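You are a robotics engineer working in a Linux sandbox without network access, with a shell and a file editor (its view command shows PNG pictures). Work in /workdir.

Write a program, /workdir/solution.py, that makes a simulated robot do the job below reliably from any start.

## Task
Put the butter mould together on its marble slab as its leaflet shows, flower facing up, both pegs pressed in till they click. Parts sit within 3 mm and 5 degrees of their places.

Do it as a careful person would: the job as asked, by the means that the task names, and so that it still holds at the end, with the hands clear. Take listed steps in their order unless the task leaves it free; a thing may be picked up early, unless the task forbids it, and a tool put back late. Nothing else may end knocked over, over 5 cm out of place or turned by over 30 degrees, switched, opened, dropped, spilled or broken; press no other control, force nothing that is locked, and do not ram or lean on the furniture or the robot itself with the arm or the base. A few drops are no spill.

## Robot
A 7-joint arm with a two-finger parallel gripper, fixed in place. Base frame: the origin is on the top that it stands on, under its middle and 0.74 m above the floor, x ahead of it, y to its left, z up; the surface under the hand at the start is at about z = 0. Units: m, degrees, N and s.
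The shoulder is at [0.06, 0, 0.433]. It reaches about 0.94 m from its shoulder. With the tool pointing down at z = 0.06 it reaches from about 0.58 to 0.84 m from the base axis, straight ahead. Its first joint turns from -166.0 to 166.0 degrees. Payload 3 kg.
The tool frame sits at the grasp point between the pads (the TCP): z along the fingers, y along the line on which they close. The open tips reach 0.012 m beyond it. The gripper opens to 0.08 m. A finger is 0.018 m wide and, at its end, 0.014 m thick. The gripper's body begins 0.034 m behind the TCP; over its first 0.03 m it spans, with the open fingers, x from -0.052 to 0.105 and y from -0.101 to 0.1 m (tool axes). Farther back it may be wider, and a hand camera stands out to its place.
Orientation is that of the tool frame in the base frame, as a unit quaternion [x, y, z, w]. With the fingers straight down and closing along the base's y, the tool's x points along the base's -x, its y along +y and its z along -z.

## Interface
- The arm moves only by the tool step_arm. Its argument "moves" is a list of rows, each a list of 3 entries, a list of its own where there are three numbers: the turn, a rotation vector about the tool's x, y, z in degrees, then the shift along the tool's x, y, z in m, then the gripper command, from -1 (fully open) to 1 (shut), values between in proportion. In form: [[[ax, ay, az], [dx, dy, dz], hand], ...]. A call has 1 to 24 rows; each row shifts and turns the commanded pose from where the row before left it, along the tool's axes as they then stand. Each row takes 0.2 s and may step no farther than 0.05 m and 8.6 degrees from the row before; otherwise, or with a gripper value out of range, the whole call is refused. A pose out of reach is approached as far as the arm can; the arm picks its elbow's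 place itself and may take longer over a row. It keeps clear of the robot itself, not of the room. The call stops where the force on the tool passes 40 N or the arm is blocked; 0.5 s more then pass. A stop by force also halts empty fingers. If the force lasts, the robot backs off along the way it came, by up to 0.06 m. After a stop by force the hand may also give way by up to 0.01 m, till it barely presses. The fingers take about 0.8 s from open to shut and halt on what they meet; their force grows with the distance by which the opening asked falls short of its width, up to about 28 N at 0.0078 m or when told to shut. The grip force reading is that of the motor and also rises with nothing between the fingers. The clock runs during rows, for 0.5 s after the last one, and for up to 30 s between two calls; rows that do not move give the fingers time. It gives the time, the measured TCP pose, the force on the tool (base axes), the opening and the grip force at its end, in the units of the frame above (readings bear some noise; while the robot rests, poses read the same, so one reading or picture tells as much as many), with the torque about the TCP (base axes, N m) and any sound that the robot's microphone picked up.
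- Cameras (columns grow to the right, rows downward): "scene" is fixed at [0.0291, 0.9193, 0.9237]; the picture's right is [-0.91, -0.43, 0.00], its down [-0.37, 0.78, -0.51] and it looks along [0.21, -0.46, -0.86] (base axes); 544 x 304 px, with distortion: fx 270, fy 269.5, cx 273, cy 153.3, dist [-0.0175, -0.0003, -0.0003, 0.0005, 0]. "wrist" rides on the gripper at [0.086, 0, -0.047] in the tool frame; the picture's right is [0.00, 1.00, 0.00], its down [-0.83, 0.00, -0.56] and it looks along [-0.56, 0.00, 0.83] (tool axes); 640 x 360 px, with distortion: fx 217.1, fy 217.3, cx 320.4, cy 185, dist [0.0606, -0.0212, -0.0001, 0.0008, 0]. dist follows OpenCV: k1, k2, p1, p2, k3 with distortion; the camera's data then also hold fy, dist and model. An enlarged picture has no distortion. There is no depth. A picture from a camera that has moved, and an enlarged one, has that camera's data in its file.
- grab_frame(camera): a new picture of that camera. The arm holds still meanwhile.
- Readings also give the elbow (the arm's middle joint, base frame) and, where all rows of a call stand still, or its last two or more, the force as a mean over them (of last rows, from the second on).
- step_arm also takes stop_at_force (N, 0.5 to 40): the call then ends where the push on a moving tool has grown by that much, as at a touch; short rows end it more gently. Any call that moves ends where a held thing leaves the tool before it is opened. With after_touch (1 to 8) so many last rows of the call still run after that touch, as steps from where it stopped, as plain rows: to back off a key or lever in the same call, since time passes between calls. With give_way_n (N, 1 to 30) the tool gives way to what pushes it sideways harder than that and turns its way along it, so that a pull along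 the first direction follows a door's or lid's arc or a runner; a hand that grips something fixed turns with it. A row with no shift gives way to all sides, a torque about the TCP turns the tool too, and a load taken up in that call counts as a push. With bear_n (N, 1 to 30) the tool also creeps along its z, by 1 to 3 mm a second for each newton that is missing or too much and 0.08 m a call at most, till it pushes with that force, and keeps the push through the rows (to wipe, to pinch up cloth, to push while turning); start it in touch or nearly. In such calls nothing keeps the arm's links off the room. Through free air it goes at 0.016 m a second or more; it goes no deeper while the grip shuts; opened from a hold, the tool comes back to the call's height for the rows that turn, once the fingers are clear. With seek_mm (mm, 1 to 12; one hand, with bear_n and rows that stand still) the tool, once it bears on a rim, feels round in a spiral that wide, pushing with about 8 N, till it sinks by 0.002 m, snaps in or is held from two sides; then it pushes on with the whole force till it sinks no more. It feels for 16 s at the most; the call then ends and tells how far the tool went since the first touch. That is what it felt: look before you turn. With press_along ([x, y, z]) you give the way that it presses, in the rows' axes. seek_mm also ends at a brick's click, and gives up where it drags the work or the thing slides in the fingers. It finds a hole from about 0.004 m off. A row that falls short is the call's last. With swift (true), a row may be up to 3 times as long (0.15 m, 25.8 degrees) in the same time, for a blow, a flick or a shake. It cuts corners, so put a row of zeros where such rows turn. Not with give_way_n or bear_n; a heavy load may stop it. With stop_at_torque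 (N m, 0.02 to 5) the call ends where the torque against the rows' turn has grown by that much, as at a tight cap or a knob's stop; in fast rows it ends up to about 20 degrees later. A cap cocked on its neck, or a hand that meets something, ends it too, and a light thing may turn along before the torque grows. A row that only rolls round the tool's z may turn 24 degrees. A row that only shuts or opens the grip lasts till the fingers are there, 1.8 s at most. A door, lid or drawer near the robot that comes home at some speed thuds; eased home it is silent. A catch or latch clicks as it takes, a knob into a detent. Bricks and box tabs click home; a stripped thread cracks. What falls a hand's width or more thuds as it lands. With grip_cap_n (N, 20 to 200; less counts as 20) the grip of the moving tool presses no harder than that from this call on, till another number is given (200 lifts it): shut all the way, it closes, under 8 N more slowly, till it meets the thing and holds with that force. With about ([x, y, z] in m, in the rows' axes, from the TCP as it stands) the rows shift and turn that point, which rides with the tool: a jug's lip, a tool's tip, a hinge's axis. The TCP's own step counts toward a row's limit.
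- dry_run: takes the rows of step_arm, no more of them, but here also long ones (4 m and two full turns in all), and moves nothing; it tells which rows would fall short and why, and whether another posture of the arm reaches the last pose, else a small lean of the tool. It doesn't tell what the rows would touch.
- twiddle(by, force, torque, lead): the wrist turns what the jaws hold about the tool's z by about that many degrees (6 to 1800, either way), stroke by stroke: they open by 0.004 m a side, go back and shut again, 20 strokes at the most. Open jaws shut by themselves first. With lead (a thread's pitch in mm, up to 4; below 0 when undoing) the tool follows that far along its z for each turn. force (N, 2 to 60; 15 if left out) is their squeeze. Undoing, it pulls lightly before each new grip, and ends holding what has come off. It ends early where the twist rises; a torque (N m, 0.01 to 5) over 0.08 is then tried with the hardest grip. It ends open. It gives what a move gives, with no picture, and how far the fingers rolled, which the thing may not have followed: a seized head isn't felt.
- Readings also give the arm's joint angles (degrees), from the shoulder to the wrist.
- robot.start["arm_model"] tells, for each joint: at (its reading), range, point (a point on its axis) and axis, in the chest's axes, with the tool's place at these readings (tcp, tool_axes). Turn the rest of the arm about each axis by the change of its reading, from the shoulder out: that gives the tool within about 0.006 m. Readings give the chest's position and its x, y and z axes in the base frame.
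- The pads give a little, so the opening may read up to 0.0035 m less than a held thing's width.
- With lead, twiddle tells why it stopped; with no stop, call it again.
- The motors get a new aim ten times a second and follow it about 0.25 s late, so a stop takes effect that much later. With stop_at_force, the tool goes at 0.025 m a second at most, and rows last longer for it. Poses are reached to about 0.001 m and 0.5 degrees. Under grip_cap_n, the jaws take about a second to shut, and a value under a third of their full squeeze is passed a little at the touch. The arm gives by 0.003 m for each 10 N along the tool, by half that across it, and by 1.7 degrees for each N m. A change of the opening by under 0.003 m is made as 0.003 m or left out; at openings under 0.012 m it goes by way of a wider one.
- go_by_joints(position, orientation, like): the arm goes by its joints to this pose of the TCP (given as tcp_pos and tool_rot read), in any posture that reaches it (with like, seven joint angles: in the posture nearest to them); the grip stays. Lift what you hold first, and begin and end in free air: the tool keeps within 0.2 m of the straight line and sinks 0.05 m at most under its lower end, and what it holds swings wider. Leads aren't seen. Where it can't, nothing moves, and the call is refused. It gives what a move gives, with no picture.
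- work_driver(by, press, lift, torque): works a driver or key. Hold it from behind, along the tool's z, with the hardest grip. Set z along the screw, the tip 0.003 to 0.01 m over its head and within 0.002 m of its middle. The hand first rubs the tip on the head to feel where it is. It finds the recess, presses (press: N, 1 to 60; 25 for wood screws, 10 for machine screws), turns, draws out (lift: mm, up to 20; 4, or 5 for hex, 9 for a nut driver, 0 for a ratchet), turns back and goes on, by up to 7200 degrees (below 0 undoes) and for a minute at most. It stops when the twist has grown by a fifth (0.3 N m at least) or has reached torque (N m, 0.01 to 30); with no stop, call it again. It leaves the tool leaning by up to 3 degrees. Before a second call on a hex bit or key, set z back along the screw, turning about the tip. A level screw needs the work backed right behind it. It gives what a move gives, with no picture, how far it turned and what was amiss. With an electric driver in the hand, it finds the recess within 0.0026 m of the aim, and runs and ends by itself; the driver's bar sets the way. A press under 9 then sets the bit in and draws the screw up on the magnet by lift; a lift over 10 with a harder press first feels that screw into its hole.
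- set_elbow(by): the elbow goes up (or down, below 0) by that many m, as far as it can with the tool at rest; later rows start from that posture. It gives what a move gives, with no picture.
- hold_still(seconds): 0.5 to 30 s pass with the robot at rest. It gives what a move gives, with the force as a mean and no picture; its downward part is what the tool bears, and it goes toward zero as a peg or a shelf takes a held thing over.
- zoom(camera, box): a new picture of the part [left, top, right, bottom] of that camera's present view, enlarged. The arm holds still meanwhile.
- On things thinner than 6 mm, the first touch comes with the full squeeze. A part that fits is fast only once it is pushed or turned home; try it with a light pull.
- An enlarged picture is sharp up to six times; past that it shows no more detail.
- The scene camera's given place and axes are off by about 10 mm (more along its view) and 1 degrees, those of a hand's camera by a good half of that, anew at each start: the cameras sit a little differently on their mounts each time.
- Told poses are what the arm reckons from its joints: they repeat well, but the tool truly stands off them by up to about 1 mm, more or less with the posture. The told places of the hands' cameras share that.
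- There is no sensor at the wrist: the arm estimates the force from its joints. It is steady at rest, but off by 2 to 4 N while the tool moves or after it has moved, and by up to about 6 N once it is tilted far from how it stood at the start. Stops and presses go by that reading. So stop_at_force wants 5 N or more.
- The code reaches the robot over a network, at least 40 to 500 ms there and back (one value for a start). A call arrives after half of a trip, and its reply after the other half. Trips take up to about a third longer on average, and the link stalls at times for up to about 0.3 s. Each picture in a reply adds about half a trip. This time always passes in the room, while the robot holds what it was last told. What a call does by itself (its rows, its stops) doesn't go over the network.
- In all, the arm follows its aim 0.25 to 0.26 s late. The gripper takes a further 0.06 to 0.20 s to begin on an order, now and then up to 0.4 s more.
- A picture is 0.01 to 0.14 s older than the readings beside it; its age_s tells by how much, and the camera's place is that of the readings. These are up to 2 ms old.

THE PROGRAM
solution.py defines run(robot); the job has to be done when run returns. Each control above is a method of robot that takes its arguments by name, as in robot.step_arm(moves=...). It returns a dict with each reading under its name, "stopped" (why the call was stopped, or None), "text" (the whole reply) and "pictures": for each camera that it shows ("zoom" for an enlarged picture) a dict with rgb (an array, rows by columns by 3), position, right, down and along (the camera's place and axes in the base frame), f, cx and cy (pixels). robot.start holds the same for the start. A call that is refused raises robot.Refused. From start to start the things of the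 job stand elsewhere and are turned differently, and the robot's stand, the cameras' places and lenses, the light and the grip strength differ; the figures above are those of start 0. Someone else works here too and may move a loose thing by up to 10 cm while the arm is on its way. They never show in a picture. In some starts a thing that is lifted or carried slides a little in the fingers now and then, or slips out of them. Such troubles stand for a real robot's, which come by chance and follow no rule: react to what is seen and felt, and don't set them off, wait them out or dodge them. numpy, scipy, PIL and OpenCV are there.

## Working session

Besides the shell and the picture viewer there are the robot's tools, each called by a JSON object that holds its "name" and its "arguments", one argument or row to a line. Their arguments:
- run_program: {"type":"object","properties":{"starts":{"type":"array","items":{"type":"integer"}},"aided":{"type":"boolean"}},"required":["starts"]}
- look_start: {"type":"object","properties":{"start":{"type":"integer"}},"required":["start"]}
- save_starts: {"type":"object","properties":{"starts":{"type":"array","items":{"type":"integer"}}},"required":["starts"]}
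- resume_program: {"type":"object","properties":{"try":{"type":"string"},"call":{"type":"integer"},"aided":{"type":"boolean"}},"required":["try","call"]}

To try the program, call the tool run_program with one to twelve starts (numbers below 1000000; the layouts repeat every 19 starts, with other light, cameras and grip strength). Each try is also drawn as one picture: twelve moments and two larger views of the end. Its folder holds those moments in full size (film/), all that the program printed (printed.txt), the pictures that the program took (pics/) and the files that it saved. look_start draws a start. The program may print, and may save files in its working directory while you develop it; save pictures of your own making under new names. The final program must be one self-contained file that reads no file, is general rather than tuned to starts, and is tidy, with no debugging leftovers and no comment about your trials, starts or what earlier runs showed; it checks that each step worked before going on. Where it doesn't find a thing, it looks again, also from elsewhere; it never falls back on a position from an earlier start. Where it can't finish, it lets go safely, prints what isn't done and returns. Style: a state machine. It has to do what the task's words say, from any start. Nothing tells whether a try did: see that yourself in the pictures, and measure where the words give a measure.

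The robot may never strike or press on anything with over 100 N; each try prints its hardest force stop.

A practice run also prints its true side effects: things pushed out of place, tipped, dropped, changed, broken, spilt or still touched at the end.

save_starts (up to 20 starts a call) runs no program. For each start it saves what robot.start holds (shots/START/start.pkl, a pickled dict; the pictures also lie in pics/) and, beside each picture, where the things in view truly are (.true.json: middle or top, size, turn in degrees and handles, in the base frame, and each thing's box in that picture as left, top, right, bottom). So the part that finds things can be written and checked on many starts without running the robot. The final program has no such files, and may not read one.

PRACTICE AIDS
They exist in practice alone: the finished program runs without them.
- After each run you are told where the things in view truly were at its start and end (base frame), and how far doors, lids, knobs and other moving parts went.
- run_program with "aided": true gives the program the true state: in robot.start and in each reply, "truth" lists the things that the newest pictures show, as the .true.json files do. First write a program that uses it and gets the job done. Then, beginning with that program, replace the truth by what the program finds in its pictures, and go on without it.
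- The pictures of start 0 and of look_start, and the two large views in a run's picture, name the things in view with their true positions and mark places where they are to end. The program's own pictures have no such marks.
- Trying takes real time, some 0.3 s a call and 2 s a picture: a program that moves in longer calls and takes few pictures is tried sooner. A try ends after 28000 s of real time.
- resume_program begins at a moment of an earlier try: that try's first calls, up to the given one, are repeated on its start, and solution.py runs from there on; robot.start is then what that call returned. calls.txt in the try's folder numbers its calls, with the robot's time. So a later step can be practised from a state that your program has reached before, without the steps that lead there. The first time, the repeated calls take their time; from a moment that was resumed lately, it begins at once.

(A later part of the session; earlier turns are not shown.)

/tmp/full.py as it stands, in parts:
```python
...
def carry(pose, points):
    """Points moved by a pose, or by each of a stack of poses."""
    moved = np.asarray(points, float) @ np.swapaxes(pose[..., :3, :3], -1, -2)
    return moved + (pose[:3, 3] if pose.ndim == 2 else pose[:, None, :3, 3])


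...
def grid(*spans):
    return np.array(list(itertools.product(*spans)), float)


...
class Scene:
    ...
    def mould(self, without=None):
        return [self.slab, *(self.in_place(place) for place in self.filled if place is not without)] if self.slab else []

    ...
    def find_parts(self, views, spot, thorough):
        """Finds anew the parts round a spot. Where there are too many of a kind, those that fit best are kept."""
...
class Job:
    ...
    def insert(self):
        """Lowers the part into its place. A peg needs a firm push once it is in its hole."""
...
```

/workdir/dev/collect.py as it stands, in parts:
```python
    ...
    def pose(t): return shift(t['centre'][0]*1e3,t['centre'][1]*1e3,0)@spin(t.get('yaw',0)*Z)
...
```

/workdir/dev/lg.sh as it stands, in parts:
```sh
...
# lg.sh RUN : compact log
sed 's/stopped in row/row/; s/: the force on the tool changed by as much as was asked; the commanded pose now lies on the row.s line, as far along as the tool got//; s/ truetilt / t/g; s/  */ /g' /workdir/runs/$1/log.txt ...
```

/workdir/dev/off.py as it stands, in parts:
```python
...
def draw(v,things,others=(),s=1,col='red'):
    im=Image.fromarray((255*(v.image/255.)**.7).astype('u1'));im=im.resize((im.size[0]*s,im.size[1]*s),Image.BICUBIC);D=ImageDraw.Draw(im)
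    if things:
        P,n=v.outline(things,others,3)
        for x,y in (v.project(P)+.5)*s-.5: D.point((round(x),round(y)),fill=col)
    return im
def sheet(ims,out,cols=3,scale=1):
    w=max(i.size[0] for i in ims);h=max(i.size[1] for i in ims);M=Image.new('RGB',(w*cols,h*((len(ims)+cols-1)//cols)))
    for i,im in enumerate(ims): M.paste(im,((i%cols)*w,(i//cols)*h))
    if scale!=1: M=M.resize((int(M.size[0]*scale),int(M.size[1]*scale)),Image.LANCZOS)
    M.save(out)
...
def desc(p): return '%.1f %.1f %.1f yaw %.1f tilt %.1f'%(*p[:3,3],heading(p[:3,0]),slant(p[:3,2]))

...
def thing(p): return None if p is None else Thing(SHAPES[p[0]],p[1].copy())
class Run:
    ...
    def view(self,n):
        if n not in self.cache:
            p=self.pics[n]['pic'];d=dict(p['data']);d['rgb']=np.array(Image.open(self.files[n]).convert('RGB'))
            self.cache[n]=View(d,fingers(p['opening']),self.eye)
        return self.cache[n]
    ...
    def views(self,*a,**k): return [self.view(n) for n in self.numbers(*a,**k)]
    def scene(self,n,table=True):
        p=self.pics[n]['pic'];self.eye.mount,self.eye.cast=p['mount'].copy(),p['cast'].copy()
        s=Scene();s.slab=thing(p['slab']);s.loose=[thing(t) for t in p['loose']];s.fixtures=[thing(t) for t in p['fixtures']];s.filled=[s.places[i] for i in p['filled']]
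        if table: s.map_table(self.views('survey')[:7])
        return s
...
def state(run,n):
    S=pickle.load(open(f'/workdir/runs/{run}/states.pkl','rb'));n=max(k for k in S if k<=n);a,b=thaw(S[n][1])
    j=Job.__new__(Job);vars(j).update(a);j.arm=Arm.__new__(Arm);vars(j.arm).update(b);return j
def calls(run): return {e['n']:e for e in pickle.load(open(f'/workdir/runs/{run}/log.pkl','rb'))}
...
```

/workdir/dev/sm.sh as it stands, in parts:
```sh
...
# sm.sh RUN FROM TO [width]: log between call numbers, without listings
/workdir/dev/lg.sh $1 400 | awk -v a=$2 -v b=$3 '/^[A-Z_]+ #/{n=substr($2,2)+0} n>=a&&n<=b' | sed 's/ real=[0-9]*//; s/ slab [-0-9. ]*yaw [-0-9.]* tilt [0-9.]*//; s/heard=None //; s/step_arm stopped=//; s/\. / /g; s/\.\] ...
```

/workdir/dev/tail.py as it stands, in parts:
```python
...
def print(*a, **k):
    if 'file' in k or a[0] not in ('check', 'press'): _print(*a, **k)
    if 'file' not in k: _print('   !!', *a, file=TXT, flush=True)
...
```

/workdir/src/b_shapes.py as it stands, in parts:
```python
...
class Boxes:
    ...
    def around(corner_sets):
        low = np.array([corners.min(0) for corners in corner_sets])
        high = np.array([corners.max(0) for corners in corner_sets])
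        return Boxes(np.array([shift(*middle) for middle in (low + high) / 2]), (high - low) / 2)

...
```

```bash
cd /workdir && grep -n -B3 -A3 "at 4[0-9] N" runs/026_start56/log.txt | cut -c1-330 | sed 's/the commanded pose is now the measured one//; s/(the readings are from after the stop)//'; grep -n "leads" runs/026*/log.txt | sed 's/.*start\([0-9]*\).*unknown/\1/' ; cat > /tmp/t4.py <<'E'
import sys; sys.path.insert(0,'/workdir/dev')
from off import *
ims=[]
for n in range(19):
    ims.append(Image.open(f'/workdir/shots/{n}/pics/000_scene.png').convert('RGB'))
    ImageDraw.Draw(ims[-1]).text((5,5),str(n),fill='red')
sheet(ims,'/tmp/a.png',4,.75)
for r in ('026_start39','026_start56','026_start41','026_start43','026_start15'):
    j=state(r,100); p,h=j.scene.table; print(r,carry(p,grid((-h[0],h[0]),(-h[1],h[1]),[0]))[:,:2].round().tolist())
E
python /tmp/t4.py
```

```text
276-   ends [-0.   0.3  4.3] q [ 20.  16.  -4. 165. -18.  40.  -1.]
277-RELEASE #329 t=741 real=2805
278-PRESS #331 t=744 real=2817
279:   #335 step_arm stopped=stopped in row 23: the force on the tool passed its limit at 47 N ;  heard=snap f=[-1.3, 2.0, 5.9] tcp=[225.4  22.3 134.8] w=0.0 q=[   2.   18.  -17.  164. -136.  -12.  -29.]
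280-   !! press 1 [-1.6 -0.4 -0.1]
281-CHOOSE #336 t=758 real=2871
282-   plan plunger cost 2.6 hold [ 0.  0. 80.] tilt 30 w 26 drop 0.0 seat q [-57.  24.  -4. 151. -18.  33.  -6.] [  3.  14.  -9. 166. -37.  29.  -4.]
15 59 leads [ 150 -260   34] [510  80  34] [790  40  34]
20 67 leads [240 -80  34] [260 400  34] [490 590  34]
26 64 leads [280 -60  34] [310 470  34] [ -50 -110   34] [530 640  34]
39 62 leads [240 -80  34] [250 400  34] [-30 210  34] [480 590  34]
41 63 leads [ 180 -240   34] [560 100  34] [830  70  34]
43 62 leads [300 -50  34] [310 450  34] [-60 210  34] [ -30 -110   34] [530 640  34] [-50 750  34] [-60 750  34]
45 66 leads [280 -60  34] [320 470  34] [ -50 -110   34] [530 640  34] [-60 750  34]
47 62 leads [ 130 -270   34] [510  70  34] [800  40  34]
50 71 leads [280 -60  34] [330 440  34] [-10 200  34] [ -20 -110   34] [530 650  34]
51 67 leads [ 150 -280   34] [500  40  34] [ 290 -570   34] [800  30  34]
53 61 leads [ 150 -260   34] [510  70  34] [790  40  34]
56 64 leads [470 100  34] [ 120 -230   34] [ 60 180  34] [760  70  34]
026_start39 [[-150.0, -470.0], [-150.0, 730.0], [583.0, -470.0], [583.0, 730.0]]
026_start56 [[89.0, -749.0], [-435.0, -225.0], [939.0, 101.0], [415.0, 625.0]]
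026_start41 [[162.0, -752.0], [-370.0, -220.0], [1007.0, 93.0], [475.0, 625.0]]
026_start43 [[-100.0, -420.0], [-100.0, 780.0], [641.0, -420.0], [641.0, 780.0]]
026_start15 [[114.0, -784.0], [-405.0, -265.0], [964.0, 66.0], [445.0, 585.0]]
```

View /tmp/a.png

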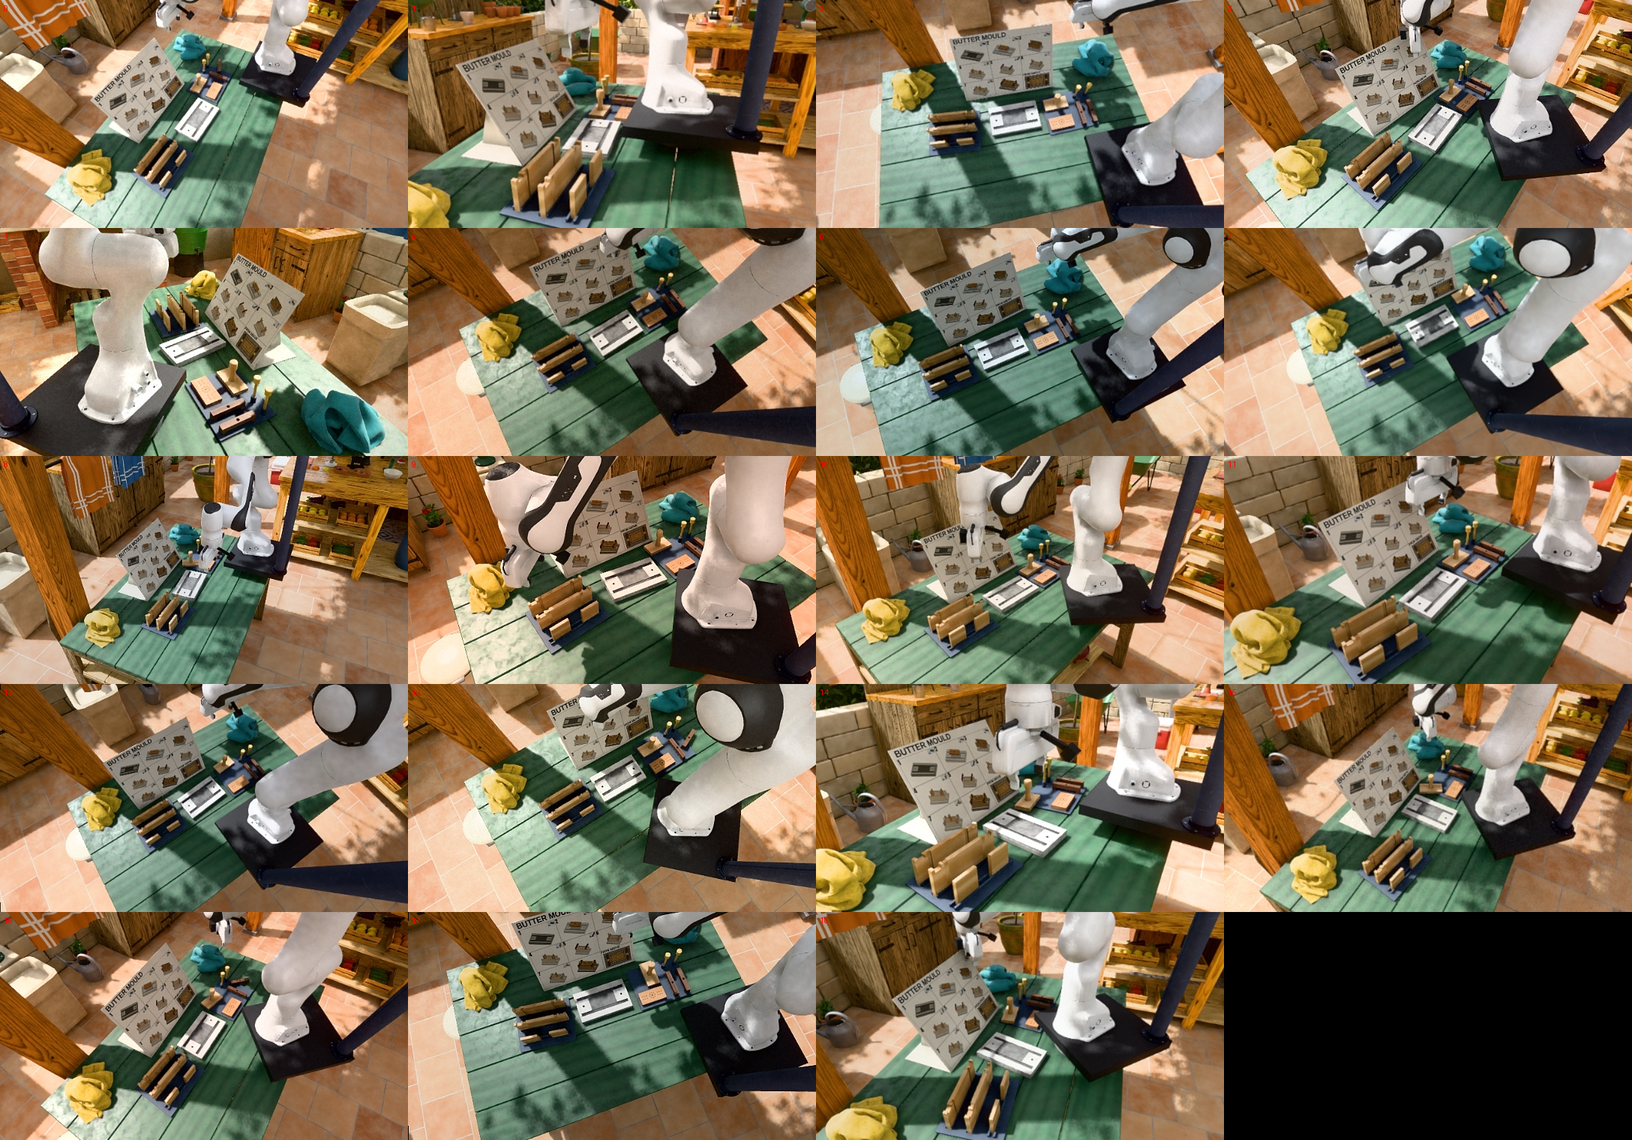

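```bash
cd /workdir && grep -n -B8 -A3 "search: the arm" runs/026_start56/log.txt | cut -c1-330 | sed 's/the commanded pose is now the measured one//; s/(the readings are from after the stop)//'; cat > /tmp/t5.py <<'E'
import sys; sys.path.insert(0,'/workdir/dev')
from off import *
import full
R=Run('026_start39')
j=state('026_start39',258); s=j.scene; R.scene(267,False)
print([(t.shape.name,t.pose[:3,3].round().tolist()) for t in s.fixtures])
V=R.views('search',259,267); spot=j.leads[0]*(1,1,0)+40*Z
full.DEBUG=desc
seen=[];s.fixtures=[t for t in s.fixtures if not any(t.shape is u.shape and np.linalg.norm(t.centre-u.centre)<8 for u in seen) and not seen.append(t)]
s.find_parts(V,spot,False)
print([(t.shape.name,desc(t.pose),round(t.support,2)) for t in s.loose])
sheet([draw(v,s.loose,s.mould()) for v in V],'/tmp/a.png',2)
E
python /tmp/t5.py | cut -c1-600
```

```text
122-   width 10.1 q [ 29.  34.  -2. 135. -15.  30. -10.]
123-BRING #163 t=370 real=1538
124-   #164 step_arm stopped=stopped in row 2: the held thing left the tool;  heard=None f=[-3.1, 1.7, 0.4] tcp=[437.  182.1  96.3] w=0.0 q=[ 29.  29.  -1. 137. -14.  33. -11.]
125-   !! bring: the part slipped out of the fingers
126-CHOOSE #164 t=372 real=1543
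127-SEARCH #164 t=372 real=1543
128-   #165 go_by_joints stopped=the held thing left the tool;  heard=None f=[-2.9, 1.7, 2.3] tcp=[437.  182.   96.1] w=0.0 q=[ 29.  29.  -1. 137. -14.  33. -11.]
129-   #165 posture off [ 29.5 -11.4  -3.7 148.4  -0.3  58.    2. ] [ 28.7  28.6  -1.3 136.8 -14.1  33.3 -11.2]
130:   !! search: the arm was stopped on its way
131-CHOOSE #165 t=373 real=1547
132-SEARCH #165 t=373 real=1547
133-      short board 371.8 94.9 7.0 yaw 52.1 tilt 0.7 [err [ 2.4  0.1 -1. ] 0 truetilt 0]
[('leaflet', [484.0, 122.0, 2.0]), ('tray', [242.0, 397.0, 0.0]), ('tray', [248.0, -117.0, -1.0]), ('peg holder', [308.0, -162.0, 6.0]), ('peg holder', [308.0, -213.0, 6.0]), ('rails', [304.0, 396.0, 8.0]), ('rails', [241.0, 398.0, 8.0]), ('rails', [180.0, 345.0, 7.0]), ('rails', [183.0, 455.0, 8.0]), ('peg holder', [308.0, -212.0, 7.0]), ('peg holder', [308.0, -162.0, 7.0])]
       yoke 224.0 -80.7 7.3 yaw 20.1 tilt 0.3 0.82 79 hold 1.00
       yoke 224.1 -80.8 7.3 yaw 20.0 tilt 0.1 0.82 78 hold 0.00
       yoke 224.2 -80.7 7.3 yaw 20.0 tilt 0.1 0.82 77 hold 0.00
       yoke 224.1 -80.5 7.2 yaw 20.0 tilt 0.4 0.81 74 hold 0.00
       yoke 224.1 -80.4 7.2 yaw 19.9 tilt 0.6 0.81 73 hold 0.00
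       yoke 203.6 -88.4 7.2 yaw 20.1 tilt 0.3 0.66 47 hold 0.09
       peg 308.5 -212.6 6.8 yaw 0.1 tilt 0.2 0.77 29 hold 0.93
       peg 308.4 -162.2 6.5 yaw -0.1 tilt 0.1 0.68 21 hold 0.94
       peg 218.5 56.9 5.1 yaw 0.2 tilt 0.9 0.59 12 hold 0.44
       peg 286.4 65.1 6.8 yaw -0.0 tilt 0.5 0.60 11 hold 0.41
       peg 237.6 57.0 5.7 yaw -0.1 tilt 0.4 0.53 8 hold 0.86
       peg 284.5 38.9 6.5 yaw 0.2 tilt 1.1 0.55 8 hold 0.49
       peg 222.1 24.2 6.1 yaw 0.1 tilt 1.4 0.50 6 hold 0.83
       peg 224.7 36.1 5.4 yaw -0.3 tilt 0.3 0.48 4 hold 0.34
[('yoke', '224.0 -80.6 7.4 yaw 20.0 tilt 0.4', np.float64(0.82)), ('peg', '308.5 -212.7 6.9 yaw 0.1 tilt 0.3', np.float64(0.77)), ('peg', '308.2 -162.3 6.7 yaw -0.2 tilt 0.2', np.float64(0.68)), ('plunger', '-19.7 470.2 -1.5 yaw -170.4 tilt 0.1', 0.0)]
```

```bash
cd /workdir && grep -n -E "!! [^cp]|plan long|ends|sup" runs/026_start41/log.txt | sed 's/ slab [-0-9. ]*yaw [-0-9.]* tilt [0-9.]*//' | sed -n 1,75p | cut -c1-200
```

```text
39:   #60 sup 0.89 0.92 d1.57 off [-0.3  0.2 31.5] [ 0.  -0.1 -0.1] hold [-29.8   0.1  19.1] 9.9 [err [-1.5 -2.2 -0.5] -0 truetilt 0] [err [-0.3 -0.9 -0. ] -0 truetilt 0]
40:   #64 sup 0.89 0.81 d0.15 off [  1.7 -50.2  32.6] [ 0.1 -0.1 -0.1] hold [-29.8   0.1  19.1] 10.0 [err [-1.4 -2.4 -0.2] -0 truetilt 0] [err [-1.9 -2.4 -0.6] -0 truetilt 0]
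41:   #68 sup 0.90 0.94 d0.22 off [-1.2  0.8 11.5] [ 0.1  0.  -0.2] hold [-29.8   0.1  19.1] 10.0 [err [-1.7 -1.8 -0.5] -0 truetilt 0] [err [-1.3 -2.3 -0. ] -0 truetilt 0]
42:   #71 sup 0.88 0.94 d0.21 off [-0.2 -0.  11.3] [ 0.2 -0.  -0.1] hold [-29.8   0.1  19.1] 10.0 [err [-1.5 -2.3  0. ] -0 truetilt 0] [err [-1.5 -2.1 -0.2] -0 truetilt 0]
46:   ends [ 0.1 -1.   0.3] q [  1.  35. -13. 151. 123.  19.  -5.]
51:   plan long board cost 1.2 hold [ 0.  0. 66.] tilt 0 w 12 drop 0.0 seat q [  6.  38.   0. 127.  -1.  15. -38.] [-20.  26.   1. 165.   1. -11. -72.]
58:   #88 sup 0.91 0.78 d0.21 off [ 1.3 -0.7 45. ] [-0.2  0.4 -0.2] hold [-0.2 -0.  65.9] 0.0 [err [-0.5 -0.  -0. ] -1 truetilt 1] [err [ 0.3 -0.1  0. ] -0 truetilt 0]
59:   #92 sup 0.89 0.75 d0.16 off [  1.  -51.2  44.9] [ 0.1  0.6 -0.3] hold [-0.2 -0.  65.7] 0.1 [err [ 0.4  0.1 -0. ] -1 truetilt 0] [err [ 0.6 -0.6 -0. ] -0 truetilt 0]
60:   #96 sup 0.91 0.73 d0.10 off [ 0.7 -0.2 24.6] [ 0.1  0.1 -0.2] hold [-0.2 -0.  65.8] 0.0 [err [-0.   0.4  0.3] -1 truetilt 0] [err [ 0.8 -0.2 -0.2] -0 truetilt 0]
61:   #99 sup 0.90 0.77 d0.09 off [ 0.4 -0.3 11.7] [ 0.1  0.1 -0.2] hold [-0.2 -0.  65.8] 0.0 [err [-0.1 -0.2 -0.6] -1 truetilt 0] [err [ 0.7 -0.1 -0.2] -0 truetilt 0]
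66:   ends [-0.   0.1  0.2] q [-11.  27. -17. 162. -42. -11. -36.]
72:   plan long board cost 1.9 hold [ 0.  0. 66.] tilt 20 w 12 drop 0.0 seat q [ 16.  38.  -2. 122. -15.  38. -18.] [ -8.  22.  -7. 162. -75.  16.   8.]
79:   #118 sup 0.88 0.83 d0.10 off [ 1.2  0.5 45. ] [0.1 0.1 0.3] hold [-1.   0.  66.2] 19.8 [err [-0.4 -0.4 -0.9] -0 truetilt 0] [err [-0.4 -0.6 -0.8] -1 truetilt 0]
80:   #121 sup 0.90 0.81 d0.08 off [-0.4 -0.1 25.1] [ 0.2 -0.1  0. ] hold [-1.   0.1 66.2] 19.8 [err [ 0.2 -0.1 -0.9] 0 truetilt 0] [err [-0.4 -0.7 -0.8] -1 truetilt 0]
81:   #124 sup 0.88 0.78 d0.07 off [ 0.1  0.4 11.6] [ 0.2 -0.2  0.1] hold [-1.   0.  66.1] 19.8 [err [ 0.3 -0.7 -0.7] 0 truetilt 0] [err [-0.3 -0.8 -1.1] -1 truetilt 0]
86:   ends [-0.5 -0.2 30.7] q [-10.  14.  -5. 166. -66.  19.  -0.]
88:   #129 sup 0.91 0.81 d0.08 off [ 2.3 -0.2 29.8] [-0.3 -2.4 -0.3] hold [-0.9  0.  65.9] 22.1 [err [-0.4  0.2 -0.9] -0 truetilt 2] [err [-0.4 -0.5 -0.4] -1 truetilt 0]
89:   #132 sup 0.88 0.82 d0.09 off [-0.5 -0.7 25.9] [-0.1 -0.1 -0.3] hold [-0.9  0.  65.7] 22.2 [err [-0.6 -0.4 -0.1] -0 truetilt 1] [err [-0.3 -0.8 -0.8] -1 truetilt 0]
91:   #135 sup 0.89 0.80 d0.09 off [ 0.6 -0.7 18.9] [-0.2 -0.9 -0.2] hold [-0.9  0.  65.8] 23.0 [err [-0.1  0.  -0.6] 0 truetilt 1] [err [-0.1 -0.7 -1.2] -1 truetilt 0]
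92:   #138 sup 0.87 0.80 d0.08 off [-0.8 -0.  11.7] [-0.2  0.1 -0.2] hold [-0.9  0.  65.7] 23.0 [err [ 0.2 -0.4 -0.8] 0 truetilt 1] [err [ 0.3 -0.9 -1.1] -1 truetilt 0]
97:   ends [-0.7 -0.3 29.5] q [ -9.  15.  -4. 165. -63.  22.  -1.]
99:   #143 sup 0.89 0.82 d0.09 off [ 1.8 -0.4 30. ] [ 0.  -2.4 -0.2] hold [-0.8  0.  65.7] 25.1 [err [-0.2  0.5 -0.3] 0 truetilt 2] [err [-0.  -0.6 -0.8] -1 truetilt 0]
100:   #146 sup 0.89 0.82 d0.09 off [ 1.3 -0.1 25.3] [ 0.  -0.4  0.3] hold [-0.9 -0.  65.7] 25.1 [err [0.2 0.1 0.1] -1 truetilt 1] [err [ 0.1 -1.  -0.8] -1 truetilt 0]
101:   #149 sup 0.86 0.81 d0.08 off [ 1.   0.5 12.3] [-0.  -0.3 -0.1] hold [-0.9  0.  65.6] 25.1 [err [-0.1 -0.1 -0.6] 0 truetilt 1] [err [ 0.3 -1.1 -1.4] -1 truetilt 0]
106:   ends [ 0.1  0.3 30.7] q [ -8.  15.  -2. 164. -60.  26.  -2.]
108:   #154 sup 0.89 0.83 d0.09 off [ 2.1  0.4 29.7] [ 0.3 -1.  -0. ] hold [-0.8  0.  65.8] 26.4 [err [-0.8 -0.1 -0.8] 0 truetilt 1] [err [ 0.  -0.8 -1.1] -1 truetilt 0]
109:   #157 sup 0.89 0.83 d0.09 off [-0.9 -0.2 25.2] [ 0.2 -0.2  0.4] hold [-0.8  0.  65.8] 26.4 [err [-0.1  0.4 -0.2] -0 truetilt 1] [err [-0.1 -1.1 -1. ] -1 truetilt 0]
110:   #160 sup 0.86 0.83 d0.09 off [-1.8  0.9 12.4] [ 0.1  0.3 -0.1] hold [-0.8  0.  65.7] 26.4 [err [ 0.   0.2 -0.4] 0 truetilt 1] [err [ 0.2 -1.3 -1.4] -1 truetilt 0]
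111:   #163 sup 0.88 0.83 d0.09 off [-1.6 -0.2 11.9] [ 0.   0.3 -0.1] hold [-0.8  0.  65.7] 26.4 [err [ 0.  -0.3 -0.9] 0 truetilt 1] [err [ 0.2 -1.2 -1.4] -1 truetilt 0]
116:   ends [-1.6 -0.  29.9] q [ -7.  15.  -3. 164. -60.  27.  -1.]
118:   #168 sup 0.91 0.82 d0.10 off [ 1.5  0.1 29.4] [ 0.  -2.9  0.4] hold [-0.7  0.  65.9] 29.3 [err [-0.8 -0.  -0.3] -1 truetilt 2] [err [ 0.1 -1.3 -1.2] -1 truetilt 0]
119:   #171 sup 0.87 0.83 d0.10 off [-0.4  1.3 25.6] [-0.1  0.1  0.4] hold [-0.7  0.  65.6] 29.4 [err [-0.7 -0.2 -0. ] -1 truetilt 1] [err [ 0.1 -1.4 -1.1] -1 truetilt 0]
120:   #174 sup 0.89 0.84 d0.11 off [-0.3  0.3 25.2] [-0.   0.1 -0.1] hold [-0.7  0.  65.6] 29.4 [err [ 0.1 -0.9 -0.5] -0 truetilt 1] [err [ 0.1 -1.5 -1.2] -1 truetilt 0]
121:   #177 sup 0.89 0.82 d0.10 off [-0.7  1.2 12. ] [-0.1  0.1 -0. ] hold [-0.7  0.  65.7] 29.3 [err [-0.6 -0.6 -0.9] -0 truetilt 1] [err [ 0.3 -1.2 -1.4] -1 truetilt 0]
126:   ends [-0.7  1.1 30.7] q [ -6.  16.  -1. 163. -56.  31.  -2.]
128:   #182 sup 0.87 0.86 d0.10 off [ 0.   1.2 30.1] [ 0.4 -0.3  0. ] hold [-0.7  0.  65.6] 29.8 [err [-0.4 -0.2 -0.6] 0 truetilt 1] [err [ 0.1 -1.3 -1.2] -1 truetilt 0]
129:   #185 sup 0.88 0.84 d0.11 off [-0.5 -0.6 25.2] [0.3 0.2 0. ] hold [-0.7  0.  65.6] 29.8 [err [ 0.  -0.4 -0.5] 0 truetilt 1] [err [ 0.2 -1.3 -1.2] -1 truetilt 0]
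130:   #188 sup 0.88 0.84 d0.10 off [-0.6 -0.6 11.8] [-0.4  0.2  0. ] hold [-0.6  0.  65.6] 29.8 [err [ 0.1  0.1 -0.6] 0 truetilt 1] [err [ 0.5 -1.5 -1. ] -1 truetilt 0]
135:   !! insert: the long board does not go into its place
140:   plan long board cost 4.4 hold [-0.6  0.  65.6] tilt 0 w 12 drop 0.0 seat q [  15.  -11.  -37.  165.  -16.   25. -164.] [  5.  23. -11. 160. -60.  25.   2.]
143:   #204 sup 0.86 0.81 d0.11 off [-1.4  1.1 45.3] [-0.2 -0.   0.8] hold [-0.6  0.  65.4] 29.7 [err [-0.4 -0.1 -0.3] 0 truetilt 1] [err [-0.1 -1.  -0.3] -1 truetilt 0]
144:   #207 sup 0.88 0.80 d0.12 off [-0.4 -0.5 25.3] [-0.1  0.  -0. ] hold [-0.6  0.  65.4] 29.7 [err [-0.3 -0.5 -0.5] 0 truetilt 1] [err [ 0.  -0.9 -0.6] -1 truetilt 0]
145:   #210 sup 0.88 0.81 d0.10 off [-0.4  0.1 12.2] [-0.2 -0.1  0.1] hold [-0.6  0.  65.3] 29.7 [err [-0.6 -0.6  0. ] 0 truetilt 1] [err [ 0.1 -1.4 -1. ] -1 truetilt 0]
150:   ends [-0.1 -0.1 29.1] q [ -3.  16.  -3. 163. -56.  30.  -2.]
152:   #215 sup 0.88 0.83 d0.11 off [ 0.1  0.2 29.1] [-0.1 -0.2  0.1] hold [-0.6  0.  65.3] 29.8 [err [-0.2  0.1 -0.5] 0 truetilt 1] [err [ 0.2 -1.4 -1.3] -1 truetilt 0]
153:   #218 sup 0.88 0.80 d0.12 off [ 0.1 -0.3 24.8] [-0.1 -0.2  0.1] hold [-0.6  0.  65.4] 29.7 [err [-0.1 -0.3 -0.6] 0 truetilt 1] [err [-0.1 -1.4 -1.1] -1 truetilt 0]
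154:   #221 sup 0.86 0.82 d0.10 off [-0.2  0.2 12.4] [-0.1 -0.2  0.1] hold [-0.6  0.  65.3] 29.8 [err [-0.5 -0.6 -0.3] 0 truetilt 1] [err [ 0.2 -1.6 -1.5] -1 truetilt 0]
159:   ends [-2.1 -0.2 30.2] q [ -3.  16.  -3. 163. -55.  31.  -2.]
161:   #226 sup 0.86 0.83 d0.12 off [-1.1  0.2 29.2] [-0.2  0.7 -0.5] hold [-0.6  0.  65.3] 29.8 [err [ 0.2 -0.1 -0.1] -0 truetilt 1] [err [ 0.1 -1.2 -1. ] -1 truetilt 0]
162:   #229 sup 0.88 0.81 d0.12 off [ 0.5 -0.5 25.1] [-0.1  0.2 -0. ] hold [-0.6  0.  65.4] 29.7 [err [-0.5  0.1 -0.3] 0 truetilt 1] [err [ 0.  -1.4 -1.2] -1 truetilt 0]
163:   #232 sup 0.88 0.82 d0.10 off [-0.6 -0.  11.9] [-0.3  0.8 -0. ] hold [-0.6  0.  65.4] 29.7 [err [-0.  -0.2 -0.6] 0 truetilt 2] [err [ 0.4 -1.3 -1.3] -1 truetilt 0]
164:   #235 sup 0.88 0.83 d0.09 off [ 0.8  0.1 11.7] [-0.2  0.3 -0.5] hold [-0.6  0.  65.4] 29.7 [err [-0.5 -0.6 -0.9] -0 truetilt 1] [err [ 0.4 -1.6 -1.2] -1 truetilt 0]
169:   ends [-0.8 -0.3 30.2] q [ -3.  16.  -3. 163. -55.  31.  -2.]
171:   #240 sup 0.88 0.84 d0.12 off [-0.3 -0.1 29.6] [ 0.1  0.6 -0.3] hold [-0.6  0.  65.3] 29.8 [err [-0.3 -0.1 -0.6] -0 truetilt 1] [err [-0.1 -1.4 -0.9] -1 truetilt 0]
172:   #243 sup 0.88 0.82 d0.11 off [-2.  -0.2 25.4] [0.1 0.5 0.2] hold [-0.6  0.  65.3] 29.8 [err [ 0.2  0.1 -0. ] -1 truetilt 1] [err [ 0.3 -1.7 -1.2] -1 truetilt 0]
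173:   #246 sup 0.88 0.83 d0.09 off [-1.6  0.6 11.5] [0.1 0.3 0.2] hold [-0.6  0.1 65.5] 29.7 [err [-0.3 -0.2  0.1] 0 truetilt 1] [err [ 0.4 -1.5 -1.2] -1 truetilt 0]
178:   ends [-3.9  0.3 29.3] q [ -3.  16.  -3. 163. -55.  31.  -3.]
180:   #251 sup 0.87 0.82 d0.11 off [-3.   0.2 29.2] [ 0.2  0.7 -0.1] hold [-0.6  0.1 65.4] 29.7 [err [-0.9  0.  -0. ] 0 truetilt 1] [err [-0.  -1.4 -1. ] -1 truetilt 0]
181:   #254 sup 0.88 0.82 d0.11 off [-0.5  0.  25.2] [-0.1  0.  -0. ] hold [-0.7  0.  65.3] 29.8 [err [-0.5 -0.6 -0.1] 0 truetilt 1] [err [ 0.2 -1.6 -1. ] -1 truetilt 0]
182:   #257 sup 0.90 0.81 d0.10 off [-1.3  1.2 12.5] [ 0.3  0.3 -0.1] hold [-0.6  0.  65.4] 29.8 [err [-0.5 -0.6  0. ] 0 truetilt 1] [err [ 0.4 -1.4 -1.2] -1 truetilt 0]
187:   ends [-0.5  0.8  1.2] q [ -2.  23.  -6. 160. -62.  26.   3.]
201:   #275 sup 0.94 0.75 d0.07 off [ 0.5  0.7 93.7] [-0.7  0.  -0.4] hold [10.   0.  58.1] 0.6 [err [ 0.6 -1.4  0. ] -1 truetilt 1] [err [-0.3 -2.1  0.3] -0 truetilt 0]
202:   #278 sup 0.93 0.73 d0.06 off [ 0.5  0.1 75.6] [-0.2 -0.2  0.1] hold [10.   0.  58.1] 0.6 [err [-0.2 -2.  -0. ] -0 truetilt 0] [err [-0.4 -2.   0.2] -0 truetilt 0]
205:   ends [ 1.4  0.2 -0.1] q [ -6.  26.   0. 164.   2. -11.  30.]
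220:   #296 sup 0.89 0.76 d0.07 off [ 1.4 -0.6 96.6] [ 0.2 -0.8  0.2] hold [-0.1 -0.  57.5] 20.8 [err [-0.4 -2.  -0.3] -0 truetilt 1] [err [-0.3 -2.   0.1] -0 truetilt 0]
221:   #299 sup 0.94 0.75 d0.06 off [ 0.8  0.3 75.5] [ 0.2 -0.3  0.2] hold [-0.1 -0.  57.6] 20.8 [err [-0.1 -1.  -0.4] -0 truetilt 0] [err [-0.3 -2.   0. ] -0 truetilt 0]
224:   ends [ 0.  -0.1 -0. ] q [-30.  22.   2. 162.  10.  16.  -0.]
240:   #318 sup 0.95 0.72 d0.12 off [-0.6  0.1 43. ] [ 0.3 -0.8 -0. ] hold [15.4  0.  31.6] 9.3 [err [ 0.6 -1.5 -1. ] -0 truetilt 1] [err [-0.1 -1.3  0.2] -0 truetilt 0]
241:   #321 sup 0.94 0.80 d0.10 off [-0.4  0.  22.2] [0.2 0.  0. ] hold [15.4  0.  31.5] 9.3 [err [ 0.2 -2.3 -0.7] -0 truetilt 1] [err [-0.3 -1.3  0.2] -0 truetilt 0]
243:   ends [ 0.5 -0.1 -0.4] q [-14.  17.  14. 164.  19.   6.  18.]
260:   #339 sup 0.91 0.77 d0.11 off [-1.4 -0.2 41.9] [-0.5 -1.1  0.5] hold [16.1  0.  32.3] 18.8 [err [ 0.4 -1.6 -0.9] 0 truetilt 0] [err [-0.8 -2.2  0.4] -1 truetilt 0]
261:   #342 sup 0.91 0.79 d0.09 off [-0.2 -0.  22.2] [-0.2 -0.1 -0. ] hold [16.1  0.  32.1] 18.7 [err [ 0.1 -1.9 -0.4] -1 truetilt 1] [err [-1.1 -2.3  0.4] -1 truetilt 0]
263:   ends [ 0.  -0.2 -0.4] q [-41.  14.   6. 168.  -1.  17.   5.]
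282:   #359 sup 0.81 0.74 d0.13 off [-0.6 -2.6 98.9] [-0.7  0.7  0. ] hold [ 0.4  0.7 90.4] 0.4 [err [-1.1 -2.6 -0.2] 0 truetilt 1] [err [-1.3 -1.6  0.1] -1 truetilt 0]
283:   #363 sup 0.83 0.75 d0.12 off [-0.1 -1.3 80.5] [-0.2  0.   0. ] hold [ 0.5  0.8 90.6] 0.5 [err [-0.7 -2.5 -0.6] 0 truetilt 0] [err [-1.5 -1.2  0.1] -0 truetilt 0]
```

```bash
cd /workdir && sed -n '42,50p;81,107p;182,192p' runs/026_start41/log.txt | sed 's/ slab [-0-9. ]*yaw [-0-9.]* tilt [0-9.]*//; s/the commanded pose now lies on the row.s line, as far along as the tool got//; s/the force on the tool changed by as much as was asked/F/; s/(the readings are from after the stop)//; s/the commanded pose is now the measured one//' | cut -c1-200; python - <<'E'
import sys; sys.path.insert(0,'/workdir/dev')
from off import *
C=calls('026_start41')
for n in (72,73,74,75,100,101,124,125,126,127,138,139,140,149,150,151,257,258,259,260):
    e=C[n];r=e['reply'];T=r.get('truth') or []
    T=T if isinstance(T,list) else T['things']
    print(n,e['call'],np.round(np.array(r['tcp_pos'])*1e3,1),r.get('force'),[(t['name'][:6],np.round(np.array(t['centre'])*1e3,1).tolist(),t.get('yaw'),t.get('tilt')) for t in T if ('print' in t['name'] or 'slab' in t['name'] or 'long' in t['name']) and t['centre'][0]<.45])
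E
```

```text
   #71 sup 0.88 0.94 d0.21 off [-0.2 -0.  11.3] [ 0.2 -0.  -0.1] hold [-29.8   0.1  19.1] 10.0 [err [-1.5 -2.3  0. ] -0 truetilt 0] [err [-1.5 -2.1 -0.2] -0 truetilt 0]
   (align took 7 s cpu)
INSERT #71 t=205 real=826
   #72 step_arm stopped=stopped in row 5: F;  heard=None f=[-1.3, 0.7, 0.4] tcp=[ 306.3 -103.2   38.9] w=53.2 q=[  1.  35. -13. 151. 123.  19.  -5.]
   ends [ 0.1 -1.   0.3] q [  1.  35. -13. 151. 123.  19.  -5.]
RELEASE #72 t=211 real=839
VERIFY #74 t=214 real=848
   !! check flower print [ 0.4 -0.4  0.1] 0.3 0.9 223 203
CHOOSE #75 t=214 real=852
   #124 sup 0.88 0.78 d0.07 off [ 0.1  0.4 11.6] [ 0.2 -0.2  0.1] hold [-1.   0.  66.1] 19.8 [err [ 0.3 -0.7 -0.7] 0 truetilt 0] [err [-0.3 -0.8 -1.1] -1 truetilt 0]
   (align took 6 s cpu)
INSERT #124 t=304 real=1206
   #125 step_arm stopped=stopped in row 4: F;  heard=None f=[0.4, 2.4, 0.0] tcp=[299.6 -56.5  87.4] w=12.1 q=[ -9.  21.  -7. 162. -72.  17.   6.]
   #126 step_arm stopped=stopped in row 3: F;  heard=None f=[0.8, 3.8, 2.6] tcp=[299.5 -56.3  85.3] w=12.1 q=[ -8.  21.  -7. 162. -74.  16.   7.]
   ends [-0.5 -0.2 30.7] q [-10.  14.  -5. 166. -66.  19.  -0.]
ALIGN #127 t=312 real=1238
   #129 sup 0.91 0.81 d0.08 off [ 2.3 -0.2 29.8] [-0.3 -2.4 -0.3] hold [-0.9  0.  65.9] 22.1 [err [-0.4  0.2 -0.9] -0 truetilt 2] [err [-0.4 -0.5 -0.4] -1 truetilt 0]
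   #132 sup 0.88 0.82 d0.09 off [-0.5 -0.7 25.9] [-0.1 -0.1 -0.3] hold [-0.9  0.  65.7] 22.2 [err [-0.6 -0.4 -0.1] -0 truetilt 1] [err [-0.3 -0.8 -0.8] -1 truetilt 0]
   #133 step_arm stopped=stopped in row 3: F;  heard=None f=[0.2, 1.9, -3.3] tcp=[299.9 -57.3  99.2] w=12.1 q=[ -8.  18.  -5. 164. -66.  21.   2.]
   #135 sup 0.89 0.80 d0.09 off [ 0.6 -0.7 18.9] [-0.2 -0.9 -0.2] hold [-0.9  0.  65.8] 23.0 [err [-0.1  0.  -0.6] 0 truetilt 1] [err [-0.1 -0.7 -1.2] -1 truetilt 0]
   #138 sup 0.87 0.80 d0.08 off [-0.8 -0.  11.7] [-0.2  0.1 -0.2] hold [-0.9  0.  65.7] 23.0 [err [ 0.2 -0.4 -0.8] 0 truetilt 1] [err [ 0.3 -0.9 -1.1] -1 truetilt 0]
   (align took 8 s cpu)
INSERT #138 t=329 real=1340
   #139 step_arm stopped=stopped in row 4: F;  heard=None f=[2.1, 1.7, -0.8] tcp=[299.6 -56.6  88.7] w=12.1 q=[ -7.  20.  -6. 162. -69.  21.   6.]
   #140 step_arm stopped=stopped in row 3: F;  heard=None f=[2.3, 1.4, -1.4] tcp=[299.2 -56.6  88. ] w=12.1 q=[ -7.  21.  -6. 162. -69.  21.   6.]
   ends [-0.7 -0.3 29.5] q [ -9.  15.  -4. 165. -63.  22.  -1.]
ALIGN #141 t=337 real=1373
   #143 sup 0.89 0.82 d0.09 off [ 1.8 -0.4 30. ] [ 0.  -2.4 -0.2] hold [-0.8  0.  65.7] 25.1 [err [-0.2  0.5 -0.3] 0 truetilt 2] [err [-0.  -0.6 -0.8] -1 truetilt 0]
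   #146 sup 0.89 0.82 d0.09 off [ 1.3 -0.1 25.3] [ 0.  -0.4  0.3] hold [-0.9 -0.  65.7] 25.1 [err [0.2 0.1 0.1] -1 truetilt 1] [err [ 0.1 -1.  -0.8] -1 truetilt 0]
   #149 sup 0.86 0.81 d0.08 off [ 1.   0.5 12.3] [-0.  -0.3 -0.1] hold [-0.9  0.  65.6] 25.1 [err [-0.1 -0.1 -0.6] 0 truetilt 1] [err [ 0.3 -1.1 -1.4] -1 truetilt 0]
   (align took 6 s cpu)
INSERT #149 t=348 real=1443
   #150 step_arm stopped=stopped in row 3: F;  heard=None f=[0.8, -0.7, 6.1] tcp=[300.  -56.2  88.4] w=12.1 q=[ -7.  21.  -5. 162. -66.  23.   5.]
   #151 step_arm stopped=stopped in row 3: F;  heard=None f=[0.4, -0.1, 4.5] tcp=[299.6 -56.6  87.6] w=12.1 q=[ -7.  21.  -5. 162. -67.  22.   5.]
   ends [ 0.1  0.3 30.7] q [ -8.  15.  -2. 164. -60.  26.  -2.]
ALIGN #152 t=356 real=1471
   #257 sup 0.90 0.81 d0.10 off [-1.3  1.2 12.5] [ 0.3  0.3 -0.1] hold [-0.6  0.  65.4] 29.8 [err [-0.5 -0.6  0. ] 0 truetilt 1] [err [ 0.4 -1.4 -1.2] -1 truetilt 0]
   (align took 5 s cpu)
INSERT #257 t=539 real=2335
   #258 step_arm stopped=stopped in row 3: the force on the tool passed its limit at 40 N ;  heard=None f=[1.9, 0.4, -2.3] tcp=[299.4 -56.8  89.1] w=12.1 q=[ -2.  21.  -5. 161. -59.  28.   1.]
   #259 step_arm stopped=stopped in row 4: the force on the tool passed its limit at 40 N ;  heard=None f=[1.1, 1.9, -2.1] tcp=[299.  -57.7  80.8] w=12.1 q=[ -2.  23.  -6. 160. -62.  26.   3.]
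   ends [-0.5  0.8  1.2] q [ -2.  23.  -6. 160. -62.  26.   3.]
RELEASE #259 t=546 real=2358
VERIFY #261 t=549 real=2372
   !! check long board [-0.9  0.9  0.8] 0.8 0.73 94 93
   !! check long board [-0.5 -0.4  0.2] 0.6 0.86 127 127
   !! check flower print [-0.4 -0.4 -0. ] 0.4 0.83 80 73
72 step_arm [ 306.3 -103.2   38.9] [-1.3, 0.7, 0.4] [('groove', [325.0, -78.0, 12.0], -128.0, 0), ('carved', [326.0, -78.0, 27.0], -128.0, 0)]
73 step_arm [ 306.3 -103.2   38.8] [-1.2, 0.8, 1.1] [('groove', [325.0, -78.0, 12.0], -128.0, 0), ('carved', [326.0, -78.0, 27.0], -128.0, 0)]
74 step_arm [ 298.7 -111.6  102. ] [-0.2, 0.3, 1.2] [('groove', [325.0, -78.0, 12.0], -128.0, 0), ('carved', [326.0, -78.0, 27.0], -128.0, 0)]Traceback (most recent call last):
  File "<stdin>", line 7, in <module>
KeyError: 'tcp_pos'
```

```bash
cd /workdir && python - <<'E'
import sys; sys.path.insert(0,'/workdir/dev')
from off import *
R=Run('026_start41')
C=calls('026_start41')
for n in (122,125,126,127,139,140,150,151,258,259,260):
    e=C[n];r=e['reply'];T=r.get('truth') or []
    T=T if isinstance(T,list) else T['things']
    print(n,np.round(np.array(r['tcp_pos'])*1e3,1),r.get('force'),r.get('torque'),[(t['name'][:4],np.round(np.array(t['centre'])*1e3).astype(int).tolist(),t.get('yaw'),t.get('tilt')) for t in T if ('print' in t['name']  or 'long' in t['name']) and t['centre'][0]<.45])
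ims=[]
for n in (123,124,149,257):
    s=R.scene(n,False); v=R.view(n); h=thing(R.pics[n]['pic']['held'][0]); ims.append(draw(v,s.mould()+[h],s.around(),1))
sheet(ims,'/tmp/a.png',2,1.4)
E
```

```text
122 [299.4 -56.5  92.3] [1.6, 1.6, -0.9] [-0.16, 0.14, -0.07] [('long', [299, -56, 66], -129.0, 0), ('long', [352, -99, 55], 52.0, 0), ('carv', [326, -78, 27], -128.0, 0)]
125 [299.6 -56.5  87.4] [0.4, 2.4, 0.0] [-0.18, -0.04, 0.16] [('long', [300, -56, 61], -128.0, 1), ('long', [352, -99, 55], 52.0, 0), ('carv', [326, -78, 27], -128.0, 0)]
126 [299.5 -56.3  85.3] [0.8, 3.8, 2.6] [-0.42, 0.25, -0.06] [('long', [300, -55, 59], -128.0, 2), ('long', [352, -99, 55], 52.0, 0), ('carv', [326, -78, 27], -128.0, 0)]
127 [299.1 -56.6 111.3] [1.2, 1.7, -2.1] [-0.16, 0.15, 0.06] [('long', [300, -56, 85], -129.0, 2), ('long', [352, -99, 55], 52.0, 0), ('carv', [326, -78, 27], -128.0, 0)]
139 [299.6 -56.6  88.7] [2.1, 1.7, -0.8] [-0.18, 0.18, -0.04] [('long', [300, -57, 63], -129.0, 1), ('long', [352, -99, 55], 52.0, 0), ('carv', [326, -78, 27], -128.0, 0)]
140 [299.2 -56.6  88. ] [2.3, 1.4, -1.4] [-0.14, 0.21, 0.05] [('long', [300, -56, 62], -129.0, 2), ('long', [352, -99, 55], 52.0, 0), ('carv', [326, -78, 27], -128.0, 0)]
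150 [300.  -56.2  88.4] [0.8, -0.7, 6.1] [0.13, 0.32, -0.1] [('long', [300, -56, 62], -129.0, 1), ('long', [352, -99, 55], 52.0, 0), ('carv', [326, -78, 27], -128.0, 0)]
151 [299.6 -56.6  87.6] [0.4, -0.1, 4.5] [0.11, 0.1, -0.07] [('long', [300, -56, 62], -129.0, 2), ('long', [352, -99, 55], 52.0, 0), ('carv', [326, -78, 27], -128.0, 0)]
258 [299.4 -56.8  89.1] [1.9, 0.4, -2.3] [-0.23, 0.14, -0.1] [('long', [299, -57, 63], -128.0, 1), ('long', [353, -99, 55], 52.0, 0), ('carv', [327, -79, 27], -128.0, 0)]
259 [299.  -57.7  80.8] [1.1, 1.9, -2.1] [-0.25, 0.19, -0.15] [('long', [299, -58, 55], -128.0, 0), ('long', [353, -99, 55], 52.0, 0), ('carv', [327, -79, 27], -128.0, 0)]
260 [298.9 -57.7  80.5] [1.3, 2.3, -1.3] [-0.33, 0.15, -0.04] [('long', [299, -58, 55], -128.0, 0), ('long', [353, -99, 55], 52.0, 0), ('carv', [327, -79, 27], -128.0, 0)]
```

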